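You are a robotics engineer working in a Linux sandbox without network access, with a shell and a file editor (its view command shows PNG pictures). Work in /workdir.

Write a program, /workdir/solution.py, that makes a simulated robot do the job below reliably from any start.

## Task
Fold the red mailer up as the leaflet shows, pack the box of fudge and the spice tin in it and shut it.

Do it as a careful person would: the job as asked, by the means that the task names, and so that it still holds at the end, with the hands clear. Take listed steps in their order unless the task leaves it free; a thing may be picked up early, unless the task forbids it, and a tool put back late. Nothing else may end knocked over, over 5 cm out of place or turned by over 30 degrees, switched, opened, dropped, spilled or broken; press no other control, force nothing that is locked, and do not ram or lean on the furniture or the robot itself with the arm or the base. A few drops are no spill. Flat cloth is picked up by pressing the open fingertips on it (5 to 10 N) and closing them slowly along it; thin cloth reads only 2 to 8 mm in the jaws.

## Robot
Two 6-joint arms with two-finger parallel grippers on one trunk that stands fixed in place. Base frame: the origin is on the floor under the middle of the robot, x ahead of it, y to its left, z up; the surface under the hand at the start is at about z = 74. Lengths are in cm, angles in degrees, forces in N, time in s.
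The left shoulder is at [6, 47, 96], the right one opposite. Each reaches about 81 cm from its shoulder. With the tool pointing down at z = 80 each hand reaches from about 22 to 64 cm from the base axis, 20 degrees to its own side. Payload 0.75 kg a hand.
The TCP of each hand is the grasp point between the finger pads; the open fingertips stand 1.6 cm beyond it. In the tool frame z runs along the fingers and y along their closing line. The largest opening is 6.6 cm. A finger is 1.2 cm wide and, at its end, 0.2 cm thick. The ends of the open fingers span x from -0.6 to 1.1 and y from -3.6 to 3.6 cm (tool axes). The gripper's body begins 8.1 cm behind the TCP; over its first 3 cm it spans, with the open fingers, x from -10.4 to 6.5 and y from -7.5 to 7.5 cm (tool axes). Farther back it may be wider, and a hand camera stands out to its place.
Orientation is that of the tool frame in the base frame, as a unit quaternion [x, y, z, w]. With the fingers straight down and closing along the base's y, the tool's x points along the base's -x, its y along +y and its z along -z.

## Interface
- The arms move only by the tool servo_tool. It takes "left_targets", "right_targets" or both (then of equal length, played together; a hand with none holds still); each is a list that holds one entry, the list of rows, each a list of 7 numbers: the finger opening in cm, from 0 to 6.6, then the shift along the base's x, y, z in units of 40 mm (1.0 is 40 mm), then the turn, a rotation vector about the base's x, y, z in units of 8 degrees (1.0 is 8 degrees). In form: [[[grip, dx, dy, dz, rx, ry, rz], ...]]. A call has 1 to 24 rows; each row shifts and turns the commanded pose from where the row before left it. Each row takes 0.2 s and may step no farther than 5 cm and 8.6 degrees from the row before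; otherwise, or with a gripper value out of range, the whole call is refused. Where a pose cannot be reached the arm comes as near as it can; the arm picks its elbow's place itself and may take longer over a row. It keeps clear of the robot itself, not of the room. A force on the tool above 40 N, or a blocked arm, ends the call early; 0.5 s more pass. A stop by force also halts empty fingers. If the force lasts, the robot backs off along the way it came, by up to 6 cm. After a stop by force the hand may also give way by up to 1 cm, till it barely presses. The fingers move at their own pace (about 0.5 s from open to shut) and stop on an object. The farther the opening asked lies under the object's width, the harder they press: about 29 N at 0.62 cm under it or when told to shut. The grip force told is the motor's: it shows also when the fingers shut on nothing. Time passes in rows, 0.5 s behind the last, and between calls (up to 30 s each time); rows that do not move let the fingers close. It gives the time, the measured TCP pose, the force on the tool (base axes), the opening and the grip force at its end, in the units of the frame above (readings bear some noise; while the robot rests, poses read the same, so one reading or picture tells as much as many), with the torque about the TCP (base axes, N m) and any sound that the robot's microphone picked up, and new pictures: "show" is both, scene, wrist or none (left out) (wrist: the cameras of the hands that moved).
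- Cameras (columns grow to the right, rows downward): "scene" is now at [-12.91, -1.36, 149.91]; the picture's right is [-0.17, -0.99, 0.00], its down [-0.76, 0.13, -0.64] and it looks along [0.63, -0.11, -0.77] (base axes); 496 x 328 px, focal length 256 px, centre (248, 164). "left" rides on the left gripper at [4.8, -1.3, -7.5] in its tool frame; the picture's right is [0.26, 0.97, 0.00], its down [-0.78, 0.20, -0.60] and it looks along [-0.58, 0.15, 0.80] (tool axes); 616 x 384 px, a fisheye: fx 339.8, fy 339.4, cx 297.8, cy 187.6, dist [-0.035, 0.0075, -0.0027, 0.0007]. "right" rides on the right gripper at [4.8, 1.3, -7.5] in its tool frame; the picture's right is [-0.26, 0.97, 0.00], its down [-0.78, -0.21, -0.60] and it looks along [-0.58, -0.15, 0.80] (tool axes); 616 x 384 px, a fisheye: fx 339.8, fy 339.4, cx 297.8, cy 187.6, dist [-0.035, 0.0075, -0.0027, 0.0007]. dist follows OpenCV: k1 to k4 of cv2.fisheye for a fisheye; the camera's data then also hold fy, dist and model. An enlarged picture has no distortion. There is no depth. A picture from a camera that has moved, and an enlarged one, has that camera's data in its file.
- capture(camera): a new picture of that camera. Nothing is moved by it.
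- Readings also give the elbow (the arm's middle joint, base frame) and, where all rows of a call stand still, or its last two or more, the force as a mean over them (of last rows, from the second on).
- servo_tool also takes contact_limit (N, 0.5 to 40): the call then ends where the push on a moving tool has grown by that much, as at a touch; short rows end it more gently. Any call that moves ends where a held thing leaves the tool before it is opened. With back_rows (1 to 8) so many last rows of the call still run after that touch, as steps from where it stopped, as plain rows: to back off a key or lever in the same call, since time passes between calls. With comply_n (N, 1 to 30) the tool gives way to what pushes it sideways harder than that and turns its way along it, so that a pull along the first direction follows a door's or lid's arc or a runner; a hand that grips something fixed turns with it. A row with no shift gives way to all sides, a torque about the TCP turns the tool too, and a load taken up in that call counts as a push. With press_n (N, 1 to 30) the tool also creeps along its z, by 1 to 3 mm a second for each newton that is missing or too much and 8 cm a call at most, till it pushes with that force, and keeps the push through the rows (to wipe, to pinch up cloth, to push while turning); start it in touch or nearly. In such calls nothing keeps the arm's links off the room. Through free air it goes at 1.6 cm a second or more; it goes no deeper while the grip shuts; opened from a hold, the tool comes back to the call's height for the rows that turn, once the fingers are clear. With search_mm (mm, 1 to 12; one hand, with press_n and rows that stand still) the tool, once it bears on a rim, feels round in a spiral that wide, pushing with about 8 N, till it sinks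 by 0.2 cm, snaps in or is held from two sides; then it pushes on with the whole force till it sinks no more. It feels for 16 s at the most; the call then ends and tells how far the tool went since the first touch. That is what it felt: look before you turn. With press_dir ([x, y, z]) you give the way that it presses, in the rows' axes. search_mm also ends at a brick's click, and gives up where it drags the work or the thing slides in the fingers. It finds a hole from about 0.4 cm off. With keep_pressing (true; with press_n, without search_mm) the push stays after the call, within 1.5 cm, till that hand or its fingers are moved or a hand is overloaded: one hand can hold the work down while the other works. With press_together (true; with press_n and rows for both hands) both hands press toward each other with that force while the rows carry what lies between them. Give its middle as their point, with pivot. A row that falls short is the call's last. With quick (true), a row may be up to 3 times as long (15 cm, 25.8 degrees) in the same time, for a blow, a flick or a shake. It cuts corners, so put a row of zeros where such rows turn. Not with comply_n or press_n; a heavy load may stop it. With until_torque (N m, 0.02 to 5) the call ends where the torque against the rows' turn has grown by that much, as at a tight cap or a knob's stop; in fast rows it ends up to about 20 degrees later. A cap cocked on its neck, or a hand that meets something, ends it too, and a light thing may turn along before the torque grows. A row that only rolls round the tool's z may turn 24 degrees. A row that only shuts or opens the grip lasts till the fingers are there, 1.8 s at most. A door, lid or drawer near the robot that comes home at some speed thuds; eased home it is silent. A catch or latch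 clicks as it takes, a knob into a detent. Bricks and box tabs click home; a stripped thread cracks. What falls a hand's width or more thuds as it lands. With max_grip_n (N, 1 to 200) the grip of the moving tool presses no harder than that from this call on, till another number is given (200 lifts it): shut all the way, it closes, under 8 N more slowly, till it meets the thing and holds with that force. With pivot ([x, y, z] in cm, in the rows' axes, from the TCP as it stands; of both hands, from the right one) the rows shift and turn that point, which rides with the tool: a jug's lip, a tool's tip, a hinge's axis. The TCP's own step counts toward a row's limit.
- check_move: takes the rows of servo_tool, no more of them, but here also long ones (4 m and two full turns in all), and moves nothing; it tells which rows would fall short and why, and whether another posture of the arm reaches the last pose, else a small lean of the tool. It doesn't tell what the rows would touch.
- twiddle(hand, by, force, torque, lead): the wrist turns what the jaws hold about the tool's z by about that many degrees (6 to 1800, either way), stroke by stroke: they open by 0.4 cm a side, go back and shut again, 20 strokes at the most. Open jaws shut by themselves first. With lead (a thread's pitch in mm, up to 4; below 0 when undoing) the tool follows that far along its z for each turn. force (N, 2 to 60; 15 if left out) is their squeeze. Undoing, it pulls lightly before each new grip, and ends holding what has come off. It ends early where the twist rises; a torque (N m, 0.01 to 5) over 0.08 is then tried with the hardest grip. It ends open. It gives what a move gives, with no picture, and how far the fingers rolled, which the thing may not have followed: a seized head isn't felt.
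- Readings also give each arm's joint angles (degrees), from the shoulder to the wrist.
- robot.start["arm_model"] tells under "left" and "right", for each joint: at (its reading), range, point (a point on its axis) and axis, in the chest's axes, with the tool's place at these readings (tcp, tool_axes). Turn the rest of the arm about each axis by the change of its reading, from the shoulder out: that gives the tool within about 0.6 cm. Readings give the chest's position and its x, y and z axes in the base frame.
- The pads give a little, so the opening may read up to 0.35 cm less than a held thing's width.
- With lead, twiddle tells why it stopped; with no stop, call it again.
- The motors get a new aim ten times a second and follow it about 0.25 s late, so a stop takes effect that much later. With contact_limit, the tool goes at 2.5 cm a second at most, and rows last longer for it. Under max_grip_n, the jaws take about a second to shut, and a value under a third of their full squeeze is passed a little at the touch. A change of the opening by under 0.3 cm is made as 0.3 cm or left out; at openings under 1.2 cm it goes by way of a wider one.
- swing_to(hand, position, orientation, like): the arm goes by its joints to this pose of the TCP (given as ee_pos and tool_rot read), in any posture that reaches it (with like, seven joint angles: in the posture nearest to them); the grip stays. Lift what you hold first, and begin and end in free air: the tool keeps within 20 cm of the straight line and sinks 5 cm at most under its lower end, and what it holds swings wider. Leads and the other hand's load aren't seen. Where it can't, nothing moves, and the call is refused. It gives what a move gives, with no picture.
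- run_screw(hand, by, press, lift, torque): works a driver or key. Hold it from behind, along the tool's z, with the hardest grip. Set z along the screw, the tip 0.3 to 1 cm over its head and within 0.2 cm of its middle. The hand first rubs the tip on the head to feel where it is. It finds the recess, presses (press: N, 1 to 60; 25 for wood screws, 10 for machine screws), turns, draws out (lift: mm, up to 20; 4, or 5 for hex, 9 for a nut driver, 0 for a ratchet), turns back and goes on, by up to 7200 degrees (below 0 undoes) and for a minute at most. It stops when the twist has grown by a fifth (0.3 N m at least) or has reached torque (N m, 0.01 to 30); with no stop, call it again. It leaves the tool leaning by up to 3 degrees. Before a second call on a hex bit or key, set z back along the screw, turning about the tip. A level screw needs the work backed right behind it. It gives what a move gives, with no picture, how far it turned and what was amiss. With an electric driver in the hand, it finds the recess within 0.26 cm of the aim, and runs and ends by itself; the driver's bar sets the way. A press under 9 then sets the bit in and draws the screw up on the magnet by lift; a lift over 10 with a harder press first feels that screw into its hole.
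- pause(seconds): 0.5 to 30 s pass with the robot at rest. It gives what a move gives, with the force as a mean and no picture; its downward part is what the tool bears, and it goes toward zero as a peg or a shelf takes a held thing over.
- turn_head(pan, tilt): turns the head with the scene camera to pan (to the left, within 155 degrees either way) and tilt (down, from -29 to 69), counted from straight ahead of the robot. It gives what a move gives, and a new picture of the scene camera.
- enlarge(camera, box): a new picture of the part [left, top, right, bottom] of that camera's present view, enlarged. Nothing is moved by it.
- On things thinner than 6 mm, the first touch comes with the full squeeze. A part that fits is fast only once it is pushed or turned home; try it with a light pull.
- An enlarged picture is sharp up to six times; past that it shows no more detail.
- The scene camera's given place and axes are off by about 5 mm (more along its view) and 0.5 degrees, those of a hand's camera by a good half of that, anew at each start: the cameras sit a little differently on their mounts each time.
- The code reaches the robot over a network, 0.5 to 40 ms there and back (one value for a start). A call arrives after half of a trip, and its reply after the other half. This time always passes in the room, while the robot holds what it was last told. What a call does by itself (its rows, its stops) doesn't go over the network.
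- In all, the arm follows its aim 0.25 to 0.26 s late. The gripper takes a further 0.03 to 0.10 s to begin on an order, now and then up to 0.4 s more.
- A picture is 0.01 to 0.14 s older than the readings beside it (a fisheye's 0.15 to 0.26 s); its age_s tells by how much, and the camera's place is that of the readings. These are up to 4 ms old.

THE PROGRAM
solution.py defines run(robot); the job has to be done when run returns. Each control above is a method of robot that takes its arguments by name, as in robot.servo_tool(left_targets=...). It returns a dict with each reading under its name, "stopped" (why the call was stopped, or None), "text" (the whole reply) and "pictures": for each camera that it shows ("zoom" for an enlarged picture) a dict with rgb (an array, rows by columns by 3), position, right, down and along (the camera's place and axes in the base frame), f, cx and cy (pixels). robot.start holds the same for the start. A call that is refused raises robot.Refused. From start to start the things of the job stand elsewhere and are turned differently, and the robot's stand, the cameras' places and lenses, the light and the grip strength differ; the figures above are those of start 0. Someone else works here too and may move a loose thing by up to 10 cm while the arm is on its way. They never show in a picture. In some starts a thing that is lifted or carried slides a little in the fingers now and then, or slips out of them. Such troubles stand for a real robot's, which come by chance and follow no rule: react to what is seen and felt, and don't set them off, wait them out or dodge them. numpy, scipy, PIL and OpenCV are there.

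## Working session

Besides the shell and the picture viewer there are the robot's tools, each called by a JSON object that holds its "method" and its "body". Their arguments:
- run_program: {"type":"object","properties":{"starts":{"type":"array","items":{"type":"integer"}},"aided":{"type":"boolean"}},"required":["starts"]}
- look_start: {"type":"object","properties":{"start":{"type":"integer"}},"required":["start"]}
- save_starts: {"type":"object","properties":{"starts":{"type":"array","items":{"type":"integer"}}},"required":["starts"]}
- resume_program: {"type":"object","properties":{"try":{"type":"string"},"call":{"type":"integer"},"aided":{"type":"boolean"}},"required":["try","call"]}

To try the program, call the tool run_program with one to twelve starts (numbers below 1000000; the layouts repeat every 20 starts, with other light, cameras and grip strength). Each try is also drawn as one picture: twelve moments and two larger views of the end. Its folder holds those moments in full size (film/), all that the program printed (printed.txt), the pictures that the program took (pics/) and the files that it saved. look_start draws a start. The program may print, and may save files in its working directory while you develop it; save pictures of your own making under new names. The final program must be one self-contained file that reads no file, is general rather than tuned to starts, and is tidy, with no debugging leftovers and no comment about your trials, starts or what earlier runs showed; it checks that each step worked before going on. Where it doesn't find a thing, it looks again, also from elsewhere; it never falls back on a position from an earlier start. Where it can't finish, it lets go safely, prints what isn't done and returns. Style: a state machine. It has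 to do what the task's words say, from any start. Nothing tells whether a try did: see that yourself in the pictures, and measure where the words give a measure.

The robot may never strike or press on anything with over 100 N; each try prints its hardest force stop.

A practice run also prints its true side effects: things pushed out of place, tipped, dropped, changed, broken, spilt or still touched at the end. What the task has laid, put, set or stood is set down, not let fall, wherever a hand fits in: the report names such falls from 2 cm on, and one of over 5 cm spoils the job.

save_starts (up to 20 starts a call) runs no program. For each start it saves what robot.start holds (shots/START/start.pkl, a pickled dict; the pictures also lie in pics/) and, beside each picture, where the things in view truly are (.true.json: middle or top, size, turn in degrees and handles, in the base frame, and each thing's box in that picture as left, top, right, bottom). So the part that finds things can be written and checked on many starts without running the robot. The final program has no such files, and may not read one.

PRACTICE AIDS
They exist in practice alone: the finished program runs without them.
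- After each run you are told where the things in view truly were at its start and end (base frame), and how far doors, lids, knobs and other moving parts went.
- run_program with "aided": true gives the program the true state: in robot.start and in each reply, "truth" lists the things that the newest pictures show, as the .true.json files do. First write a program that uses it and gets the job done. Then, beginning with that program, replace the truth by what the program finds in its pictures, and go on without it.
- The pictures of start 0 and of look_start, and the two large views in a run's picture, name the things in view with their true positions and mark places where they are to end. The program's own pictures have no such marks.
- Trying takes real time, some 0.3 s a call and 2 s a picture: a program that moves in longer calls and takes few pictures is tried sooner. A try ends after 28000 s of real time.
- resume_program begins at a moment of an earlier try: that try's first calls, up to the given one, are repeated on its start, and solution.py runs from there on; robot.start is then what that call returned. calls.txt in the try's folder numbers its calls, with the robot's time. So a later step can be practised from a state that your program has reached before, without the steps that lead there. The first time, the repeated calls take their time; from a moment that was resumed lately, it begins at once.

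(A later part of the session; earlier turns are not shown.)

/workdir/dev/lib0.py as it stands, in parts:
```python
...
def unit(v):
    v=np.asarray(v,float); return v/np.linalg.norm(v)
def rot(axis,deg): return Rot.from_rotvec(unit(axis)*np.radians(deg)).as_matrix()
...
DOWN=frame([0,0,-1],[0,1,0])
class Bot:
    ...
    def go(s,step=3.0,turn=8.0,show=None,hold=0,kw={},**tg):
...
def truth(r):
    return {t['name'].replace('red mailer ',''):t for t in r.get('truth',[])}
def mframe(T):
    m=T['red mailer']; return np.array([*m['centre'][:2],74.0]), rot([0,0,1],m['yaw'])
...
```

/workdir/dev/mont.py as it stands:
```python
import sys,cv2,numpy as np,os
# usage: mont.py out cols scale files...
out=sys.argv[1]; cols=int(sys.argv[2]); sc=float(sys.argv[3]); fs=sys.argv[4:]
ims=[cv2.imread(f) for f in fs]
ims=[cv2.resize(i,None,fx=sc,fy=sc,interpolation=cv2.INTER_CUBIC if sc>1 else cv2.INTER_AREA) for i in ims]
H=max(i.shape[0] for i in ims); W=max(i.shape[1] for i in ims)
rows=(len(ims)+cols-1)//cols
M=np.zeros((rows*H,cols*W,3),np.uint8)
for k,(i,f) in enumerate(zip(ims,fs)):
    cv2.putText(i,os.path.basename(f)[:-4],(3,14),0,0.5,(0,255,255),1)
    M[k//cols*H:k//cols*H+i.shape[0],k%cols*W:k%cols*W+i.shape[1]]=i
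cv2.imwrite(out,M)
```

```bash
cd /workdir/dev; cat > kin.py <<'EOF'
# ---- kinematics
SIDE={'left':-1.0,'right':1.0}
SHOULDER={'left':np.array([6,47,96.]),'right':np.array([6,-47,96.])}
UPPER=np.array([6.0,0,30.0]); FORE=30.0; HAND=20.0
T0=np.array([[0,0,1],[0,1,0],[-1,0,0.]])
LIM=np.array([[-175,175],[-104,70],[2,178],[-175,175],[-105,126],[-175,175.]])
def Rx(a):
    a=np.radians(a);c,s=np.cos(a),np.sin(a); return np.array([[1,0,0],[0,c,-s],[0,s,c]])
def Ry(a):
    a=np.radians(a);c,s=np.cos(a),np.sin(a); return np.array([[c,0,s],[0,1,0],[-s,0,c]])
def Rz(a):
    a=np.radians(a);c,s=np.cos(a),np.sin(a); return np.array([[c,-s,0],[s,c,0],[0,0,1]])
def chain(h,q):
    s=SIDE[h]; A=Rz(s*q[0]); B=A@Ry(q[1]); C=B@Ry(q[2]-90); D=C@Rx(s*q[3]); E=D@Ry(q[4]); F=E@Rx(s*q[5])
    sh=SHOULDER[h]; el=sh+B@UPPER; wr=el+C[:,0]*FORE; p=wr+E[:,0]*HAND
    axes=np.array([s*A[:,2],A[:,1],A[:,1],s*C[:,0],D[:,1],s*E[:,0]]); pts=np.array([sh,sh,el,wr,wr,wr])
    return p,F@T0,axes,pts
def fk(h,q): return chain(h,q)[:2]
def ik(h,p,R,near):
    s=SIDE[h]; w=p-HAND*R[:,2]-SHOULDER[h]
    psi=np.degrees(np.arctan2(w[1],w[0])); r=np.hypot(w[0],w[1]); d=np.hypot(r,w[2]); a=np.linalg.norm(UPPER)
    if d>a+FORE-0.05: return None
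    el=np.degrees(np.arctan2(w[2],r)); up=el+np.degrees(np.arccos((a*a+d*d-FORE**2)/(2*a*d))); fo=el-np.degrees(np.arccos((FORE**2+d*d-a*a)/(2*FORE*d)))
    q2=np.degrees(np.arctan2(UPPER[2],UPPER[0]))-up; q3=90-fo-q2
    Wm=(Rz(psi)@Ry(-fo)).T@R@T0.T
    b=np.degrees(np.arccos(np.clip(Wm[0,0],-1,1))); a1=np.degrees(np.arctan2(Wm[1,0],-Wm[2,0])); a2=np.degrees(np.arctan2(Wm[0,1],Wm[0,2]))
    best=None
    for q4,q5,q6 in ((a1,b,a2),(a1+180,-b,a2+180)):
        q=np.array([s*psi,q2,q3,s*q4,q5,s*q6])
        for i in (3,5): q[i]=near[i]+(q[i]-near[i]+180)%360-180
        if best is None or np.abs(q-near).sum()<np.abs(best-near).sum(): best=q
    return best
def joints(r,h):
    q=r[h+'_joint angles']; return np.array([q[0],q[1],q[3],q[4],q[5],q[6]])
EOF
cat lib0.py kin.py > /tmp/k.py; cat >> /tmp/k.py <<'EOF'
for i in range(0,20,3):
    s=pickle.load(open(f'/workdir/shots/{i}/start.pkl','rb'))
    for h in SIDE:
        q=joints(s,h); p,R=fk(h,q); Rm=Rot.from_quat(s[h+'_tool_rot']).as_matrix()
        print(p-s[h+'_ee_pos'],np.degrees(Rot.from_matrix(R@Rm.T).as_rotvec()),ik(h,np.array(s[h+'_ee_pos']),Rm,q)-q)
print(fk('right',[20.3,-2.3,131.3,-77.7,-59.7,1.6]))
EOF
python3 /tmp/k.py
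cat > e6.py <<'EOF'
def run(robot):
    b=Bot(robot); b.scene=robot.start['pictures']['scene']
    c,M=mframe(truth(robot.start))
    rng=np.random.default_rng(int(robot.start['left_ee_pos'][0]*100))
    log=[]
    def rec(kind):
        log.append(dict(kind=kind,cmd=dict(b.cmd),r={k:v for k,v in b.last.items()},M=(c,M)))
    def sample(h):
        while True:
            s=-SIDE[h]
            p=np.array([rng.uniform(26,46),c[1]+s*rng.uniform(11,20),rng.uniform(82,90)])
            az=rng.uniform(0,360); t=rng.uniform(0,45)
            R=rot([np.cos(np.radians(az)),np.sin(np.radians(az)),0],t)@Rz(rng.uniform(-100,100))@DOWN
            if s*R[1,2]>0.1 or R[0,2]>0.4 or R[0,2]<-0.6: continue
            cam=p+R@[4.8,0,-7.5]; al=R@[-0.58,0,0.8]
            if al[2]>-0.3: continue
            g=cam+al*(74-cam[2])/al[2]
            if np.linalg.norm(g-c-M@[0,6,0])>17: continue
            q=joints(b.last,h); ok=True; p0,R0=b.cmd[h]; w=Rot.from_matrix(R@R0.T).as_rotvec()
            for f in np.linspace(0,1,15):
                q=ik(h,p0+(p-p0)*f,Rot.from_rotvec(w*f).as_matrix()@R0,q)
                if q is None or q[4]<18 or (q<LIM[:,0]+8).any() or (q>LIM[:,1]-8).any() or q[2]<28: ok=False;break
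            if ok: return p,R
    b.go(left=([32,c[1]+18,92],DOWN),right=([32,c[1]-22,92],DOWN)); rec('go')
    for i in range(16):
        b.go(left=sample('left'),right=sample('right'),hold=2,show='wrist',step=4); rec('pic')
        if i%4==0:
            for k in range(4):
                d=unit(rng.normal(size=3))*rng.uniform(0.3,2)
                b.go(left=(b.cmd['left'][0]+d,),right=(b.cmd['right'][0]+d,),step=0.5); rec('small')
    pickle.dump(log,open('cal.pkl','wb'))
EOF
cat lib0.py kin.py e6.py > ../solution.py
```

```text
[ 0.02 -0.06 -0.01] [-0.06  0.   -0.11] [-0.01 -0.08  0.08 -0.04  0.04  0.09]
[ 0.05  0.03 -0.05] [-0.12  0.06 -0.01] [-0.01 -0.21  0.2   0.05 -0.12 -0.03]
[ 0.02  0.01 -0.02] [-0.04  0.06 -0.09] [ 0.06 -0.05  0.02 -0.06 -0.    0.16]
[ 0.03  0.06 -0.05] [0.06 0.05 0.08] [ 0.02 -0.16  0.2  -0.07 -0.01  0.09]
[ 0.01 -0.03 -0.04] [-0.08  0.12  0.02] [ 0.05 -0.08  0.02 -0.14  0.02  0.03]
[-0.02  0.03 -0.08] [-0.01  0.12  0.08] [-0.01 -0.11  0.02 -0.09  0.    0.08]
[ 0.04  0.   -0.05] [0.04 0.01 0.01] [ 0.02 -0.09  0.03  0.03  0.03  0.  ]
[ 0.    0.02 -0.03] [-0.02  0.03  0.12] [ 0.   -0.06  0.03 -0.02 -0.01  0.12]
[ 0.04 -0.06 -0.02] [ 0.02  0.09 -0.1 ] [-0.05 -0.18  0.21 -0.02 -0.11  0.05]
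[ 0.02 -0.01 -0.07] [-0.04  0.07 -0.01] [ 0.04 -0.08 -0.   -0.03  0.01  0.02]
[ 0.06  0.03 -0.01] [-0.02  0.05  0.02] [ 0.08 -0.13  0.12 -0.03 -0.04  0.07]
[-0.01  0.02 -0.1 ] [-0.17  0.05  0.1 ] [-0.04 -0.17  0.09  0.05 -0.09  0.07]
[ 0.07 -0.03 -0.02] [ 0.03 -0.1   0.02] [ 0.   -0.11  0.12  0.1   0.03 -0.01]
[ 0.06  0.05 -0.04] [ 0.01  0.07 -0.  ] [ 0.05 -0.2   0.25 -0.07 -0.09  0.06]
(array([ 36.03, -17.9 , 103.85]), array([[ 0.72, -0.67,  0.18],
       [-0.25, -0.01,  0.97],
       [-0.65, -0.74, -0.17]]))
```

{"method": "run_program", "body": {"starts": [18,13,5], "aided": true}}

```text
start 18: the program ran to its end; ended at 67 s after 33 calls; force stops 0; side effects: none; picture: runs/008_start18/film.png
truly, at the start (base frame, cm): red mailer middle [34.2, 13.7, 74.1], turned -103.0 degrees; box of fudge middle [38.4, -12.9, 74.9], turned -23.0 degrees; red mailer inside top [34.6, 13.6, 74.3], turned -103.0 degrees; spice tin middle [53.7, -12.4, 74.9], turned 63.0 degrees; red mailer right inner wall middle [29.8, -5.0, 74.1], turned to 0.0 degrees (shut 90.0, open 0.0); red mailer right wall top middle [30.6, -1.6, 74.1], turned to 0.0 degrees (shut 90.0, open 0.0); red mailer right outer wall middle [31.5, 1.9, 74.1], turned to -0.0 degrees (shut 90.0, open 0.0); red mailer right back ear middle [40.0, 1.1, 74.1], turned to 0.0 degrees (shut 90.0, open 0.0); red mailer right lid wing middle [48.6, -0.1, 74.1], turned to 0.0 degrees (shut 90.0, open 0.0); red mailer right front ear middle [23.5, 5.0, 74.1], turned to -0.0 degrees (shut 90.0, open 0.0); red mailer front wall middle [25.9, 15.6, 74.1], turned to -0.0 degrees (shut 90.0, open 0.0); red mailer back wall middle [42.7, 11.7, 74.1], turned to -0.0 degrees (shut 90.0, open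 0.0); red mailer left outer wall middle [37.0, 25.4, 74.1], turned to -0.0 degrees (shut 90.0, open 0.0); red mailer left front ear middle [28.5, 26.2, 74.1], turned to -0.0 degrees (shut 90.0, open 0.0); red mailer lid middle [50.9, 9.7, 74.1], turned to -0.0 degrees (shut 90.0, open 0.0); red mailer left back ear middle [45.0, 22.3, 74.1], turned to 0.0 degrees (shut 90.0, open 0.0)
truly, at the end (base frame, cm): red mailer middle [34.2, 13.7, 74.1], turned -103.0 degrees; box of fudge middle [38.4, -12.9, 74.9], turned -23.0 degrees; red mailer inside top [34.6, 13.6, 74.3], turned -103.0 degrees; spice tin middle [53.7, -12.4, 74.9], turned 63.0 degrees; red mailer right wall top middle [30.6, -1.6, 74.1], turned to 0.0 degrees (shut 90.0, open 0.0); red mailer right inner wall middle [29.8, -5.0, 74.1], turned to 0.0 degrees (shut 90.0, open 0.0); red mailer right outer wall middle [31.5, 1.9, 74.1], turned to -0.0 degrees (shut 90.0, open 0.0); red mailer right back ear middle [40.0, 1.1, 74.1], turned to 0.0 degrees (shut 90.0, open 0.0); red mailer left outer wall middle [37.0, 25.4, 74.1], turned to -0.0 degrees (shut 90.0, open 0.0); red mailer left wall top middle [37.9, 28.9, 74.1], turned to 0.0 degrees (shut 90.0, open 0.0); red mailer left back ear middle [45.0, 22.3, 74.1], turned to 0.0 degrees (shut 90.0, open 0.0); red mailer left inner wall middle [38.7, 32.3, 74.1], turned to 0.0 degrees (shut 90.0, open 0.0); red mailer left front ear middle [28.5, 26.2, 74.1], turned to -0.0 degrees (shut 90.0, open 0.0); red mailer right front ear middle [23.5, 5.0, 74.1], turned to -0.0 degrees (shut 90.0, open 0.0); red mailer right lid wing middle [48.6, -0.1, 74.1], turned to 0.0 degrees (shut 90.0, open 0.0); red mailer back wall middle [42.7, 11.7, 74.1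], turned to -0.0 degrees (shut 90.0, open 0.0)
truly, parts that move: red mailer right inner wall turns from 90 (shut) to 0 (open) degrees: 0 at the start, 0 to 0 on the way, 0 at the end; red mailer right wall top turns from 90 (shut) to 0 (open) degrees: 0 at the start, 0 to 0 on the way, 0 at the end; red mailer right outer wall turns from 90 (shut) to 0 (open) degrees: -0 at the start, -0 to -0 on the way, -0 at the end; red mailer right back ear turns from 90 (shut) to 0 (open) degrees: 0 at the start, 0 to 0 on the way, 0 at the end; red mailer right lid wing turns from 90 (shut) to 0 (open) degrees: 0 at the start, 0 to 0 on the way, 0 at the end; red mailer right front ear turns from 90 (shut) to 0 (open) degrees: -0 at the start, -0 to -0 on the way, -0 at the end; red mailer front wall turns from 90 (shut) to 0 (open) degrees: -0 at the start, -0 to -0 on the way, -0 at the end; red mailer back wall turns from 90 (shut) to 0 (open) degrees: -0 at the start, -0 to -0 on the way, -0 at the end

start 13: the simulator could not run this start; take another

start 5: the program ran to its end; ended at 58 s after 33 calls; force stops 0; side effects: none; picture: runs/008_start5/film.png
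truly, at the start (base frame, cm): red mailer middle [30.0, 9.6, 74.1], turned -55.0 degrees; box of fudge middle [42.2, -18.6, 74.9], turned -20.0 degrees; red mailer inside top [30.3, 9.9, 74.3], turned -55.0 degrees; spice tin middle [54.0, -5.1, 74.9], turned -6.0 degrees; red mailer right front ear middle [29.3, -4.2, 74.1], turned to -0.0 degrees (shut 90.0, open 0.0); red mailer right inner wall middle [41.1, -6.0, 74.1], turned to 0.0 degrees (shut 90.0, open 0.0); red mailer right wall top middle [39.1, -3.2, 74.1], turned to 0.0 degrees (shut 90.0, open 0.0); red mailer front wall middle [23.0, 4.7, 74.1], turned to 0.0 degrees (shut 90.0, open 0.0); red mailer left outer wall middle [23.0, 19.5, 74.1], turned to -0.0 degrees (shut 90.0, open 0.0); red mailer right outer wall middle [37.0, -0.2, 74.1], turned to -0.0 degrees (shut 90.0, open 0.0); red mailer left front ear middle [16.8, 13.6, 74.1], turned to -0.0 degrees (shut 90.0, open 0.0); red mailer back wall middle [37.1, 14.7, 74.1], turned to -0.0 degrees (shut 90.0, open 0.0); red mailer left wall top middle [20.9, 22.4, 74.1], turned to 0.0 degrees (shut 90.0, open 0.0); red mailer left back ear middle [30.6, 23.4, 74.1], turned to 0.0 degrees (shut 90.0, open 0.0); red mailer left inner wall middle [18.9, 25.3, 74.1], turned to 0.0 degrees (shut 90.0, open 0.0); red mailer right back ear middle [43.2, 5.7, 74.1], turned to 0.0 degrees (shut 90.0, open 0.0)
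truly, at the end (base frame, cm): red mailer middle [30.0, 9.6, 74.1], turned -55.0 degrees; box of fudge middle [42.2, -18.6, 74.9], turned -20.0 degrees; red mailer inside top [30.3, 9.9, 74.3], turned -55.0 degrees; spice tin middle [54.0, -5.1, 74.9], turned -6.0 degrees; red mailer left back ear middle [30.6, 23.4, 74.1], turned to 0.0 degrees (shut 90.0, open 0.0); red mailer right inner wall middle [41.1, -6.0, 74.1], turned to 0.0 degrees (shut 90.0, open 0.0); red mailer right wall top middle [39.1, -3.2, 74.1], turned to 0.0 degrees (shut 90.0, open 0.0); red mailer left outer wall middle [23.0, 19.5, 74.1], turned to -0.0 degrees (shut 90.0, open 0.0); red mailer left wall top middle [20.9, 22.4, 74.1], turned to 0.0 degrees (shut 90.0, open 0.0); red mailer right outer wall middle [37.0, -0.2, 74.1], turned to -0.0 degrees (shut 90.0, open 0.0); red mailer left inner wall middle [18.9, 25.3, 74.1], turned to 0.0 degrees (shut 90.0, open 0.0); red mailer right back ear middle [43.2, 5.7, 74.1], turned to 0.0 degrees (shut 90.0, open 0.0); red mailer right front ear middle [29.3, -4.2, 74.1], turned to -0.0 degrees (shut 90.0, open 0.0); red mailer left lid wing middle [38.1, 27.8, 74.1], turned to 0.0 degrees (shut 90.0, open 0.0); red mailer back wall middle [37.1, 14.7, 74.1], turned to -0.0 degrees (shut 90.0, open 0.0); red mailer left front ear middle [16.8, 13.6, 74.1], turned to -0.0 degrees (shut 90.0, open 0.0)
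truly, parts that move: red mailer right front ear turns from 90 (shut) to 0 (open) degrees: -0 at the start, -0 to -0 on the way, -0 at the end; red mailer right inner wall turns from 90 (shut) to 0 (open) degrees: 0 at the start, 0 to 0 on the way, 0 at the end; red mailer right wall top turns from 90 (shut) to 0 (open) degrees: 0 at the start, 0 to 0 on the way, 0 at the end; red mailer front wall turns from 90 (shut) to 0 (open) degrees: 0 at the start, 0 to 0 on the way, 0 at the end; red mailer left outer wall turns from 90 (shut) to 0 (open) degrees: -0 at the start, -0 to -0 on the way, -0 at the end; red mailer right outer wall turns from 90 (shut) to 0 (open) degrees: -0 at the start, -0 to -0 on the way, -0 at the end; red mailer left front ear turns from 90 (shut) to 0 (open) degrees: -0 at the start, -0 to -0 on the way, -0 at the end; red mailer back wall turns from 90 (shut) to 0 (open) degrees: -0 at the start, -0 to -0 on the way, -0 at the end
```

```bash
cd /workdir; ls runs; cat runs/*/printed.txt | grep -v "t=" | tail -5
```

```text
002_start10
003_start17
004_start13
005_start18
006_start18
007_start18
008_start13
008_start18
008_start5
after 130 M=[34.7, 13.9, 74.2] -104.0 tilt 0 | left back ear 4.6
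after 130 M=[34.7, 13.9, 74.2] -104.0 tilt 0 | left back ear 4.6
at 150 M=[35.2, 13.8, 74.2] -106.0 tilt 0 | left back ear 154.9
after 150 M=[35.2, 13.8, 74.2] -106.0 tilt 0 | left back ear 81.0
after 150 M=[35.2, 13.8, 74.2] -106.0 tilt 0 | left back ear 81.0
```

```bash
cd /workdir; ls -la runs/008_start13 runs/008_start13/* runs/008_start18 runs/008_start5 | head -70; cat runs/008_start13/calls.txt | tail -3; ps aux | head -20
```

```text
-rw-r--r-- 1 agent agent    0 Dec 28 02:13 runs/008_start13/printed.txt
-rw-r--r-- 1 agent agent 7546 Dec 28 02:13 runs/008_start13/solution.py

runs/008_start13:
total 24
drwxr-xr-x  4 agent agent 4096 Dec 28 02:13 .
drwxr-xr-x 11 agent agent 4096 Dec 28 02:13 ..
drwxr-xr-x  2 agent agent 4096 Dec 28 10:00 .link
drwxr-xr-x  2 agent agent 4096 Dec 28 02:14 pics
-rw-r--r--  1 agent agent    0 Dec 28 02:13 printed.txt
-rw-r--r--  1 agent agent 7546 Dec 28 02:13 solution.py

runs/008_start13/pics:
total 4056
drwxr-xr-x 2 agent agent   4096 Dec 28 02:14 .
drwxr-xr-x 4 agent agent   4096 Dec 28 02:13 ..
-rw-r--r-- 1 agent agent    271 Jan  1  1970 000_left.json
-rw-r--r-- 1 agent agent 298418 Jan  1  1970 000_left.png
-rw-r--r-- 1 agent agent    275 Jan  1  1970 000_right.json
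-rw-r--r-- 1 agent agent 357697 Jan  1  1970 000_right.png
-rw-r--r-- 1 agent agent    195 Jan  1  1970 000_scene.json
-rw-r--r-- 1 agent agent 243126 Jan  1  1970 000_scene.png
-rw-r--r-- 1 agent agent    272 Jan  1  1970 002_left.json
-rw-r--r-- 1 agent agent 282103 Jan  1  1970 002_left.png
-rw-r--r-- 1 agent agent    271 Jan  1  1970 002_right.json
-rw-r--r-- 1 agent agent 355777 Jan  1  1970 002_right.png
-rw-r--r-- 1 agent agent    273 Jan  1  1970 008_left.json
-rw-r--r-- 1 agent agent 276096 Jan  1  1970 008_left.png
-rw-r--r-- 1 agent agent    272 Jan  1  1970 008_right.json
-rw-r--r-- 1 agent agent 351168 Jan  1  1970 008_right.png
-rw-r--r-- 1 agent agent    271 Jan  1  1970 010_left.json
-rw-r--r-- 1 agent agent 282939 Jan  1  1970 010_left.png
-rw-r--r-- 1 agent agent    269 Jan  1  1970 010_right.json
-rw-r--r-- 1 agent agent 352098 Jan  1  1970 010_right.png
-rw-r--r-- 1 agent agent    268 Jan  1  1970 012_left.json
-rw-r--r-- 1 agent agent 281971 Jan  1  1970 012_left.png
-rw-r--r-- 1 agent agent    270 Jan  1  1970 012_right.json
-rw-r--r-- 1 agent agent 358315 Jan  1  1970 012_right.png
-rw-r--r-- 1 agent agent    270 Jan  1  1970 013_left.json
-rw-r--r-- 1 agent agent 280385 Jan  1  1970 013_left.png
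-rw-r--r-- 1 agent agent    270 Jan  1  1970 013_right.json
-rw-r--r-- 1 agent agent 351647 Jan  1  1970 013_right.png

runs/008_start18:
total 23900
drwxr-xr-x  4 agent agent     4096 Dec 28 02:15 .
drwxr-xr-x 11 agent agent     4096 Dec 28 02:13 ..
-rw-r--r--  1 agent agent 22907320 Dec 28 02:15 cal.pkl
-rw-r--r--  1 agent agent      678 Jan  1  1970 calls.txt
drwxr-xr-x  2 agent agent     4096 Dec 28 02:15 film
-rw-r--r--  1 agent agent  1533403 Jan  1  1970 film.png
drwxr-xr-x  2 agent agent     4096 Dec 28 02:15 pics
-rw-r--r--  1 agent agent        0 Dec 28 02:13 printed.txt
-rw-r--r--  1 agent agent     7546 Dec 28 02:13 solution.py

runs/008_start5:
total 23916
drwxr-xr-x  4 agent agent     4096 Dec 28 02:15 .
drwxr-xr-x 11 agent agent     4096 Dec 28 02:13 ..
-rw-r--r--  1 agent agent 22906882 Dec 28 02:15 cal.pkl
-rw-r--r--  1 agent agent      678 Jan  1  1970 calls.txt
drwxr-xr-x  2 agent agent     4096 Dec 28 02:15 film
-rw-r--r--  1 agent agent  1551115 Jan  1  1970 film.png
drwxr-xr-x  2 agent agent     4096 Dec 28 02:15 pics
-rw-r--r--  1 agent agent        0 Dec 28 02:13 printed.txt
-rw-r--r--  1 agent agent     7546 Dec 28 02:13 solution.py
USER       PID %CPU %MEM    VSZ   RSS TTY      STAT START   TIME COMMAND
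root         1  0.1  0.3  64724 12760 ?        S<Ll 01:51   0:52 /process_api --firecracker-init --addr 0.0.0.0:2024 --max-ws-buffer-size 32768 --block-local-connections --log-vsock-port 5002 --control-vsock-port 5001 --listen-vsock-port 2024 --tcp-readiness-only --auth-required
root         2  0.0  0.0      0     0 ?        S    01:51   0:00 [kthreadd]
root         3  0.0  0.0      0     0 ?        S    01:51   0:00 [pool_workqueue_release]
root         4  0.0  0.0      0     0 ?        I<   01:51   0:00 [kworker/R-rcu_gp]
root         5  0.0  0.0      0     0 ?        I<   01:51   0:00 [kworker/R-sync_wq]
root         6  0.0  0.0      0     0 ?        I<   01:51   0:00 [kworker/R-kvfree_rcu_reclaim]
root         7  0.0  0.0      0     0 ?        I<   01:51   0:00 [kworker/R-slub_flushwq]
root         8  0.0  0.0      0     0 ?        I<   01:51   0:00 [kworker/R-netns]
root         9  0.0  0.0      0     0 ?        I    01:51   0:01 [kworker/0:0-virtio_vsock]
root        10  0.0  0.0      0     0 ?        I<   01:51   0:00 [kworker/0:0H-kblockd]
root        12  0.0  0.0      0     0 ?        I    01:51   0:00 [kworker/u8:0-ext4-rsv-conversion]
root        13  0.0  0.0      0     0 ?        I<   01:51   0:00 [kworker/R-mm_percpu_wq]
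root        14  0.0  0.0      0     0 ?        S    01:51   0:00 [ksoftirqd/0]
root        15  0.0  0.0      0     0 ?        I    01:51   0:01 [rcu_preempt]
root        16  0.0  0.0      0     0 ?        S    01:51   0:00 [rcu_exp_par_gp_kthread_worker/0]
root        17  0.0  0.0      0     0 ?        S    01:51   0:00 [rcu_exp_gp_kthread_worker]
root        18  0.0  0.0      0     0 ?        S    01:51   0:00 [migration/0]
root        19  0.0  0.0      0     0 ?        I<   01:51   0:00 [kworker/R-vmap_drain]
root        20  0.0  0.0      0     0 ?        I<   01:51   0:00 [kworker/R-vmap_drain_helpers]cat: runs/008_start13/calls.txt: No such file or directory
```

```bash
cd /workdir/dev; cat > watchdog.py <<'EOF'

# ---- development watchdog
import signal, faulthandler, sys, traceback
_run=run
def run(robot):
    limit=globals().get('WALL',900)
    def boom(*a): raise TimeoutError('wall limit')
    try:
        signal.signal(signal.SIGALRM,boom); signal.alarm(limit)
    except ValueError: print('no alarm')
    try: faulthandler.dump_traceback_later(limit+90,exit=True,file=open('hang.txt','w'))
    except Exception as e: print('no faulthandler',e)
    try: _run(robot)
    except BaseException: traceback.print_exc(file=sys.stdout)
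    finally:
        signal.alarm(0); faulthandler.cancel_dump_traceback_later()
        if 'finish' in globals(): finish()
    print('\n'*800)
EOF
cat > model.py <<'EOF'
# ---- mailer model
THICK=0.28
def _mirror(pts): return [(-u,v) for u,v in pts]
def _both(half): return half+_mirror(half)[::-1]
def build_panels():
    P={}
    P['base']=(None,None,None,_both([(8.83,-5.4),(8.83,5.4)]))
    P['front']=('base',(0,-5.4),(-1,0),_both([(0.4,-10.85),(0.85,-11.2),(1.1,-11.9),(8.48,-11.9),(8.48,-5.4)]))
    P['back']=('base',(0,5.4),(1,0),_both([(8.48,5.4),(8.48,11.9)]))
    P['lid']=('back',(0,11.9),(1,0),_both([(7.75,11.9),(7.75,22.38)]))
    P['flap']=('lid',(0,22.38),(1,0),_both([(7.25,22.38),(7.25,26.1),(7.05,27.0),(6.6,27.65),(5.95,28.1),(5.1,28.28)]))
    for s,n in ((1,'R'),(-1,'L')):
        m=lambda pts:[(s*u,v) for u,v in pts]
        ear=[(8.48,5.75),(13.1,5.75),(13.45,6.1),(13.45,10.1),(11.0,11.55),(8.48,11.65)]
        P['earB'+n]=('back',(s*8.48,0),(0,-s),m(ear))
        P['earF'+n]=('front',(s*8.48,0),(0,-s),m([(u,-v) for u,v in ear]))
        P['outer'+n]=('base',(s*8.83,0),(0,-s),m([(8.83,-5.52),(15.33,-5.52),(15.33,5.52),(8.83,5.52)]))
        P['top'+n]=('outer'+n,(s*15.33,0),(0,-s),m([(15.33,-5.12),(16.02,-5.12),(16.02,5.12),(15.33,5.12)]))
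        P['inner'+n]=('top'+n,(s*16.02,0),(0,-s),m([(16.02,-5.12),(22.28,-4.85),(22.28,4.85),(16.02,5.12)]))
        P['wing'+n]=('lid',(s*7.75,0),(0,-s),m([(7.75,12.2),(8.6,12.35),(9.7,12.85),(11.0,13.85),(12.2,15.1),(13.3,16.55),(13.3,19.8),(7.75,21.75)]))
    return P
PANELS=build_panels()
def panel_poses(ang):
    out={}
    for n,(par,pv,ax,_) in PANELS.items():
        if par is None: out[n]=(np.eye(3),np.array([0,0,THICK/2])); continue
        Rp,tp=out[par]; R=Rot.from_rotvec(np.radians(ang.get(n,0.0))*np.array([*ax,0.0])).as_matrix(); c=np.array([*pv,0.0])
        out[n]=(Rp@R,tp+Rp@(c-R@c))
    return out
def project(cam,P):
    d=np.asarray(P)-cam['position']; x,y,z=d@cam['right'],d@cam['down'],d@cam['along']
    if cam.get('model')=='fisheye':
        r=np.hypot(x,y)+1e-9; t=np.arctan2(r,z); k=cam['dist']; t2=t*t
        s=t*(1+t2*(k[0]+t2*(k[1]+t2*(k[2]+t2*k[3]))))/r
        return np.stack([cam['cx']+cam['f']*x*s,cam['cy']+cam['fy']*y*s],-1)-0.5
    z=np.maximum(z,1e-3)
    return np.stack([cam['cx']+cam['f']*x/z,cam['cy']+cam['f']*y/z],-1)-0.5
def moved(cam,x):
    R=Rot.from_rotvec(np.radians(x[3:6])).as_matrix(); c=dict(cam)
    c['position']=np.asarray(cam['position'])+x[:3]
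    for k in ('right','down','along'): c[k]=R@np.asarray(cam[k])
    return c
def flat_outline(step=0.5):
    polys={n:np.array(p[3],'f4') for n,p in PANELS.items()}
    pts,nrm=[],[]
    def add(poly,sign,test):
        area=cv2.contourArea(np.array(poly,'f4'),True)
        for a,b in zip(poly,np.roll(poly,-1,0)):
            L=np.linalg.norm(b-a); t=(b-a)/L; n=sign*np.sign(area)*np.array([t[1],-t[0]])
            k=max(1,int(L/step))
            for f in (np.arange(k)+0.5)/k:
                p=a+(b-a)*f
                if test and any(cv2.pointPolygonTest(q,tuple(map(float,p+n*0.45)),False)>=0 for q in polys.values()): continue
                if test and abs(p[0])>22 and 1.5<abs(p[1])<4.2: continue
                pts.append([*p,THICK]); nrm.append([*n,0])
    for p in polys.values(): add(p.astype(float),1,True)
    return np.array(pts),np.array(nrm)
def redness(rgb):
    f=cv2.GaussianBlur(rgb.astype('f4'),(0,0),0.7)
    return (f[...,0]-f[...,1])/(f[...,0]+f[...,1]+20)
def sample(img,xy):
    return cv2.remap(img,xy[...,0].astype('f4'),xy[...,1].astype('f4'),cv2.INTER_LINEAR,borderMode=cv2.BORDER_CONSTANT,borderValue=np.nan)
EOF
cat > cal1.py <<'EOF'
import sys
from scipy.optimize import least_squares
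OP,ON=flat_outline()
def fit_cam(pic,c,M,dbg=None):
    rgb=pic['rgb']; red=redness(rgb); f=cv2.GaussianBlur(rgb.astype('f4'),(0,0),0.7)
    P=c+OP@M.T; N=ON@M.T
    x=np.zeros(6)
    for it,rng in enumerate((45,40,30,20,12,8,5,4,4)):
        cam=moved(pic,x); a=project(cam,P); n=project(cam,P+0.05*N)-a; t=project(cam,P+0.05*np.cross([0,0,1],N))-a
        t/=np.linalg.norm(t,axis=1,keepdims=True); n-=t*(n*t).sum(1,keepdims=True); n/=np.linalg.norm(n,axis=1,keepdims=True)
        s=np.arange(-rng-4,rng+4.1,0.5); xy=a[:,None]+s[None,:,None]*n[:,None]
        R=sample(red,xy); G=sample(f[...,1],xy); Rr=sample(f[...,0],xy)
        g=R[:,:-4]-R[:,4:]; g=g[:,6:-6]; k=np.arange(g.shape[1])
        inn=R[:,k+2]; out=R[:,k+14]
        ok=(inn>0.22)&(out<0.1)&(G[:,k+14]>1.06*Rr[:,k+14])&(G[:,k+14]>60)
        sc=np.where(ok,np.nan_to_num(g),0)*np.exp(-0.5*(s[k+8]/(rng*0.8))**2)
        j=sc.argmax(1); good=sc.max(1)>0.04
        if good.sum()<30: return None
        # half-way crossing
        off=s[j+8].copy()
        for i in np.where(good)[0]:
            seg=R[i,j[i]+2:j[i]+15]; mid=(seg[0]+seg[-1])/2; m=np.argmax(seg<mid)
            if m>0: off[i]=s[j[i]+2+m-1]+0.5*(seg[m-1]-mid)/(seg[m-1]-seg[m])
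        tgt=a+off[:,None]*n
        def res(y):
            r=((project(moved(pic,y),P[good])-tgt[good])*n[good]).sum(1)
            return np.r_[r,y[:3]/3*(2 if it<3 else 0.1),y[3:]/5*(2 if it<3 else 0.1)]
        sol=least_squares(res,x,loss='cauchy',f_scale=max(1,rng/5)); x=sol.x
    r=res(x)[:-6]; J=sol.jac; cov=np.linalg.inv(J.T@J)
    if dbg:
        im=rgb[...,::-1].copy()
        for p in project(moved(pic,x),P): cv2.circle(im,tuple(np.round(p).astype(int)),1,(0,255,255),-1)
        for p in project(pic,P): cv2.circle(im,tuple(np.round(p).astype(int)),1,(255,0,0),-1)
        cv2.imwrite(dbg,im)
    return x,good.sum(),np.median(np.abs(r)),cov
out=[]
for run in ('008_start18','008_start5'):
    log=pickle.load(open(f'/workdir/runs/{run}/cal.pkl','rb'))
    for i,l in enumerate(log):
        if l['kind']!='pic': continue
        for h in SIDE:
            pic=l['r']['pictures'][h]; r=fit_cam(pic,*l['M'],dbg=f'/tmp/f_{run}_{i:02d}{h}.png')
            if r is None: print('fail'); continue
            x,n,e,cov=r; p=np.array(l['r'][h+'_ee_pos']); R=Rot.from_quat(l['r'][h+'_tool_rot']).as_matrix(); q=joints(l['r'],h)
            dR=Rot.from_rotvec(np.radians(x[3:])).as_matrix(); pt=pic['position']+x[:3]+dR@(p-pic['position'])
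            print(run,i,h,n,round(e,2),'dp',pt-p,'dr',x[3:],'q',q.round(0),'dq',ik(h,pt,dR@R,q)-q if ik(h,pt,dR@R,q) is not None else None)
            out.append(dict(run=run,h=h,q=q,p=p,R=R,pt=pt,Rt=dR@R,n=n,e=e,cov=cov,x=x,cam={k:v for k,v in pic.items() if k!='rgb'}))
pickle.dump(out,open('/tmp/fits.pkl','wb'))
EOF
cat lib0.py kin.py model.py cal1.py > /tmp/k.py; timeout 300 python3 /tmp/k.py; cd ..; python3 dev/mont.py pics/m.png 3 0.85 $(ls /tmp/f_008_start18* | head -9)
```

```text
008_start18 1 left 95 0.08 dp [-0.41  0.01  0.35] dr [-0.59 -0.17  0.6 ] q [ 25.  -4. 146.  73.  26.  12.] dq [ 0.34 -1.58  1.05  0.64 -0.28  0.49]
008_start18 1 right 128 0.09 dp [ 0.25 -0.36  0.2 ] dr [-0.97 -0.56  3.39] q [61. 28. 96.  4. 40. 68.] dq [-0.52 -0.31 -0.15  0.14  1.18 -4.07]
008_start18 6 left 136 0.15 dp [-0.34  0.07  0.28] dr [ 0.49 -0.03  0.83] q [ 17.  25.  98.  30.  77. -37.] dq [ 0.11 -1.17  1.15 -0.08 -0.51  0.97]
008_start18 6 right 141 0.21 dp [0.3  0.19 0.21] dr [0.06 0.11 3.82] q [ 54.  28.  84.   8.  65. -22.] dq [-0.27  0.59 -1.61  0.22  1.42 -4.08]
008_start18 7 left 168 0.11 dp [-0.3  -0.11  0.35] dr [-0.12 -0.31  0.76] q [ 30.   7. 116.   1.  68. -38.] dq [ 0.36 -1.07  0.51  0.19  0.12  0.98]
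008_start18 7 right 146 0.14 dp [ 0.27 -0.38  0.1 ] dr [ 0.52 -0.33  3.85] q [58. 33. 75. 20. 70. 61.] dq [-0.56 -0.09 -0.01  0.08  1.03 -4.36]
008_start18 8 left 162 0.14 dp [-0.37 -0.19  0.33] dr [-0.73 -0.03  0.59] q [ 40.   5. 134.  14.  34. -10.] dq [ 0.46 -1.11  0.7   0.71 -0.22  0.62]
008_start18 8 right 53 0.13 dp [0.35 0.16 0.09] dr [-0.1   0.37  3.71] q [62. 34. 88.  1. 60. -9.] dq [-0.26  0.51 -1.18  0.11  1.02 -4.03]
008_start18 9 left 177 0.13 dp [-0.54 -0.11  0.34] dr [-0.7   0.04  0.9 ] q [ 29.  -2. 134.  -9.  29. -41.] dq [ 0.64 -1.45  0.88  0.19  0.34  1.53]
008_start18 9 right 162 0.21 dp [0.2  0.28 0.26] dr [-0.18  0.66  3.8 ] q [ 57.  34.  76.   2.  72. -36.] dq [-0.22  0.73 -1.97  0.38  1.77 -3.97]
008_start18 14 left 119 0.15 dp [-0.3  -0.02  0.33] dr [ 0.24 -0.34  0.8 ] q [ 25.  40.  77.   9.  84. -34.] dq [ 0.19 -1.17  1.36  0.03 -0.61  1.  ]
008_start18 14 right 157 0.18 dp [0.27 0.1  0.24] dr [ 0.1  -0.13  3.84] q [ 52.  43.  59.  13.  72. -22.] dq [-0.27  0.96 -2.34  0.25  2.05 -3.73]
008_start18 15 left 135 0.13 dp [-0.39 -0.19  0.31] dr [-0.53 -0.37  0.8 ] q [ 32.  12. 117.   2.  55.   5.] dq [ 0.38 -1.08  0.84  0.42 -0.42  1.01]
008_start18 15 right 96 0.14 dp [ 0.26 -0.33  0.19] dr [-0.18  0.56  3.78] q [57. 42. 70.  2. 69. 74.] dq [-0.6  -0.11 -0.17  0.41  0.98 -4.47]
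008_start18 16 left 86 0.15 dp [-0.48 -0.28  0.36] dr [-0.6  -0.39  0.76] q [ 31.  18. 114.  -8.  47.  19.] dq [ 0.56 -1.21  1.03  0.37 -0.42  1.29]
008_start18 16 right 101 0.16 dp [ 0.33 -0.01  0.24] dr [-1.   -1.09  3.29] q [ 48.  39.  82.  14.  31. -16.] dq [-0.39  0.21 -1.11  0.33  1.42 -4.  ]
008_start18 17 left 109 0.12 dp [-0.53 -0.17  0.42] dr [-0.57 -0.12  0.73] q [ 27.  11. 126.  -0.  29.  -7.] dq [ 0.47 -1.41  1.    0.41  0.05  0.98]
008_start18 17 right 120 0.14 dp [ 0.13 -0.48  0.04] dr [-0.51 -0.9   3.61] q [52. 41. 63. 13. 59. 80.] dq [-0.45 -0.35  0.31  0.14  0.88 -4.24]
008_start18 22 left 157 0.11 dp [-0.31 -0.    0.29] dr [-0.27 -0.16  0.8 ] q [ 27.  11. 114.  23.  62. -14.] dq [ 0.03 -1.17  1.    0.43 -0.36  0.61]
008_start18 22 right 139 0.13 dp [ 0.39 -0.23  0.14] dr [0.95 0.28 3.74] q [48. 48. 51. 17. 92. 46.] dq [-0.56  0.76 -1.75  0.01  1.7  -3.98]
008_start18 23 left 147 0.15 dp [-0.44 -0.2   0.41] dr [-0.5  -0.43  0.68] q [ 34.  13. 119. -22.  38. -47.] dq [ 0.7  -1.15  0.74 -0.01  0.17  1.4 ]
008_start18 23 right 144 0.2 dp [ 0.49 -0.03  0.16] dr [ 1.87 -0.69  3.29] q [35. 59. 43. 35. 90. -8.] dq [-0.42  2.04 -4.23  0.29  2.48 -2.83]
008_start18 24 left 132 0.14 dp [-0.28 -0.08  0.28] dr [-0.31 -0.37  0.8 ] q [ 27.  14. 110.  20.  72.  21.] dq [ 0.15 -1.14  0.99  0.46 -0.61  0.72]
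008_start18 24 right 60 0.22 dp [ 0.17 -0.48  0.08] dr [ 1.73 -1.2   3.3 ] q [39. 52. 58. 40. 75. 76.] dq [-0.64 -0.08  0.03  0.17  0.94 -4.33]
008_start18 25 left 147 0.14 dp [-0.38 -0.12  0.42] dr [-0.2  -0.31  0.84] q [ 32.  26.  95.  -1.  68. -23.] dq [ 0.27 -1.17  0.99  0.26 -0.11  1.08]
008_start18 25 right 143 0.17 dp [0.39 0.09 0.23] dr [0.56 0.37 3.81] q [48. 56. 45. 12. 86. -2.] dq [-0.28  1.72 -3.81  0.13  2.77 -3.65]
008_start18 30 left 130 0.13 dp [-0.41 -0.26  0.3 ] dr [-1.07  0.09  0.63] q [ 43.  -0. 140. -16.  26. -16.] dq [ 0.63 -1.15  0.57  1.13 -0.11  0.42]
008_start18 30 right 170 0.19 dp [0.1  0.2  0.12] dr [-0.89  0.78  3.78] q [ 62.  54.  36. -10.  90. -22.] dq [-0.07  1.84 -3.84  0.29  2.5  -4.3 ]
008_start18 31 left 130 0.2 dp [-0.62 -0.55  0.37] dr [-1.6   0.06  0.32] q [ 54.  -1. 143. -27.  26.  91.] dq [ 1.22 -1.28  0.49  0.95 -0.32  0.96]
008_start18 31 right 155 0.23 dp [0.26 0.25 0.27] dr [-0.3   0.24  3.76] q [ 54.  34.  81.   2.  61. -25.] dq [-0.22  0.6  -1.91  0.29  1.76 -4.1 ]
008_start18 32 left 143 0.12 dp [-0.39 -0.12  0.41] dr [-0.34 -0.26  0.85] q [ 34.  16. 106.  -0.  57. -28.] dq [ 0.41 -1.27  0.85  0.18 -0.15  1.22]
008_start18 32 right 123 0.13 dp [ 0.4  -0.    0.14] dr [0.38 0.82 3.75] q [54. 48. 54.  6. 88. 21.] dq [-0.45  0.92 -2.13  0.19  1.7  -4.13]
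008_start5 1 left 147 0.18 dp [ 0.43 -0.02  0.65] dr [0.61 1.97 0.12] q [ 18.  28.  97.  32.  76. -29.] dq [-0.2   0.99 -2.88 -0.45  3.39  2.13]
008_start5 1 right 148 0.11 dp [-0.01 -0.42 -0.08] dr [-1.04  1.62 -1.35] q [48. 24. 95. 22. 52. 10.] dq [-0.5   0.25 -0.37 -0.06  1.71  1.63]
008_start5 6 left 129 0.2 dp [0.4  0.02 0.58] dr [0.43 2.1  0.12] q [20. 28. 91. 34. 73.  3.] dq [-0.32  1.18 -2.94 -0.34  3.5   2.07]
008_start5 6 right 155 0.12 dp [ 0.3  -0.61 -0.1 ] dr [-1.68  0.9  -1.67] q [ 59.  36.  76.   8.  65. -38.] dq [-0.61  0.35 -0.54 -0.13  1.9   1.5 ]
008_start5 7 left 132 0.16 dp [ 0.24 -0.13  0.57] dr [0.14 2.07 0.37] q [ 21.   9. 121.  30.  46. -45.] dq [-0.26  0.5  -2.21 -0.87  3.3   2.2 ]
008_start5 7 right 136 0.11 dp [ 0.2  -0.58 -0.26] dr [-1.3   1.45 -1.31] q [ 54.  24.  94.  16.  47. -47.] dq [-0.61  0.34 -0.4  -0.23  1.8   1.2 ]
008_start5 8 left 167 0.2 dp [ 0.3  -0.01  0.59] dr [1.29 1.19 1.12] q [ 45.  13. 116.   2.  56. -27.] dq [-0.4   0.55 -2.22 -0.02  3.43  0.88]
008_start5 8 right 176 0.15 dp [ 0.45 -0.59 -0.22] dr [-1.03  0.66 -2.02] q [ 68.  21. 113. -23.  30.  29.] dq [-0.78  0.13 -0.18  0.58  1.37  0.47]
008_start5 9 left 169 0.15 dp [ 0.28 -0.03  0.62] dr [1.06 1.2  1.25] q [ 42.  -7. 133.  -3.  50.  -0.] dq [-0.34  0.44 -2.06  0.1   3.19  0.87]
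008_start5 9 right 151 0.14 dp [ 0.28 -0.55 -0.15] dr [-1.14  0.93 -1.81] q [ 64.  22. 103.  -1.  44.  34.] dq [-0.64  0.23 -0.24  0.07  1.5   1.16]
008_start5 14 left 100 0.19 dp [0.26 0.01 0.55] dr [1.08 1.   1.13] q [ 39.  18. 103.   0.  58.  57.] dq [-0.12  0.59 -2.19 -0.18  3.17  1.18]
008_start5 14 right 120 0.13 dp [ 0.15 -0.49 -0.09] dr [-1.15  1.14 -1.65] q [ 58.  24. 100.   6.  48.  36.] dq [-0.58  0.1  -0.3   0.12  1.62  1.19]
008_start5 15 left 78 0.09 dp [0.31 0.02 0.58] dr [0.64 0.98 0.65] q [28. 34. 77.  9. 86. 14.] dq [-0.2   0.79 -2.42  0.05  2.71  0.88]
008_start5 15 right 156 0.15 dp [ 0.02 -0.51  0.13] dr [-1.54  1.78 -0.79] q [ 35.  54.  43.  40.  91. -14.] dq [-0.43  0.52 -1.33 -0.07  2.16  2.36]
008_start5 16 left 132 0.22 dp [ 0.28 -0.02  0.6 ] dr [1.19 1.68 1.27] q [ 33.  13. 123.  -2.  46. -33.] dq [-0.21  0.44 -2.33  0.1   3.9   1.01]
008_start5 16 right 213 0.16 dp [ 0.13 -0.55  0.1 ] dr [-1.64  0.88 -2.07] q [ 48.  48.  50.   0.  87. -42.] dq [-0.44  0.89 -1.82 -0.14  2.82  1.81]
008_start5 17 left 185 0.18 dp [0.32 0.   0.63] dr [1.26 0.98 1.28] q [ 48.  -0. 129.  -6.  52. -18.] dq [-0.37  0.41 -2.06  0.18  3.18  0.61]
008_start5 17 right 100 0.12 dp [ 0.08 -0.59 -0.08] dr [-1.12  1.36 -2.03] q [55. 28. 96. -7. 37.  2.] dq [-0.38  0.04 -0.39  0.29  2.18  1.39]
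008_start5 22 left 178 0.18 dp [0.27 0.04 0.6 ] dr [1.08 1.44 1.08] q [ 44.  -5. 131.   4.  50. -29.] dq [-0.56  0.44 -1.99  0.03  3.23  0.69]
008_start5 22 right 156 0.15 dp [ 0.09 -0.54  0.07] dr [-1.37  0.86 -1.96] q [ 48.  33.  74.   1.  73. -10.] dq [-0.34  0.22 -0.69 -0.36  1.93  1.81]
008_start5 23 left 163 0.17 dp [ 0.19 -0.04  0.55] dr [1.02 1.1  1.32] q [ 39.  15. 107.  -9.  55. -50.] dq [-0.06  0.66 -2.25  0.14  3.32  0.82]
008_start5 23 right 154 0.15 dp [ 0.28 -0.6  -0.02] dr [-1.76  0.64 -2.03] q [ 57.  37.  74.   2.  71. -43.] dq [-0.5   0.41 -0.77 -0.38  2.09  1.77]
008_start5 24 left 89 0.11 dp [ 0.3  -0.02  0.52] dr [0.72 1.21 1.08] q [ 34.  18. 104.   1.  61.  15.] dq [-0.3   0.57 -2.1   0.05  2.82  0.9 ]
008_start5 24 right 142 0.13 dp [ 0.13 -0.52  0.15] dr [-1.97  0.99 -1.31] q [ 40.  55.  49.  19.  93. -61.] dq [-0.4   0.66 -1.52 -0.44  2.39  1.98]
008_start5 25 left 131 0.2 dp [0.34 0.01 0.58] dr [0.95 1.53 0.71] q [ 30.  22.  94.  13.  75. -34.] dq [-0.29  0.87 -2.63 -0.14  3.17  1.25]
008_start5 25 right 126 0.15 dp [ 0.03 -0.55  0.03] dr [-1.53  1.23 -1.71] q [ 46.  44.  66.  10.  68. -26.] dq [-0.33  0.27 -0.78 -0.39  2.12  1.91]
008_start5 30 left 170 0.17 dp [0.29 0.02 0.58] dr [1.36 0.89 1.31] q [ 49.   8. 123.  -7.  52. -40.] dq [-0.36  0.39 -1.95  0.08  3.22  0.7 ]
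008_start5 30 right 89 0.14 dp [ 0.13 -0.49 -0.1 ] dr [-1.26  0.76 -1.99] q [55. 39. 73.  2. 66. 31.] dq [-0.42  0.35 -0.52 -0.21  1.62  1.76]
008_start5 31 left 94 0.22 dp [0.22 0.04 0.39] dr [0.61 1.52 0.8 ] q [ 39.  11. 124.  20.  32.  83.] dq [-0.43  0.08 -1.5  -0.86  2.83  1.77]
008_start5 31 right 128 0.2 dp [ 0.2  -0.5  -0.02] dr [-1.29  1.   -1.88] q [59. 29. 88.  3. 63. 30.] dq [-0.64  0.25 -0.48  0.05  1.73  1.38]
008_start5 32 left 163 0.18 dp [ 0.41 -0.01  0.65] dr [0.96 1.86 0.31] q [ 33.   9. 120.  31.  66. -50.] dq [-0.55  0.73 -2.36 -0.62  3.22  1.81]
008_start5 32 right 215 0.16 dp [ 0.19 -0.56  0.07] dr [-1.71  0.63 -2.  ] q [ 52.  49.  46.  -1.  91. -39.] dq [-0.4   1.03 -2.02 -0.43  2.85  1.66]
```

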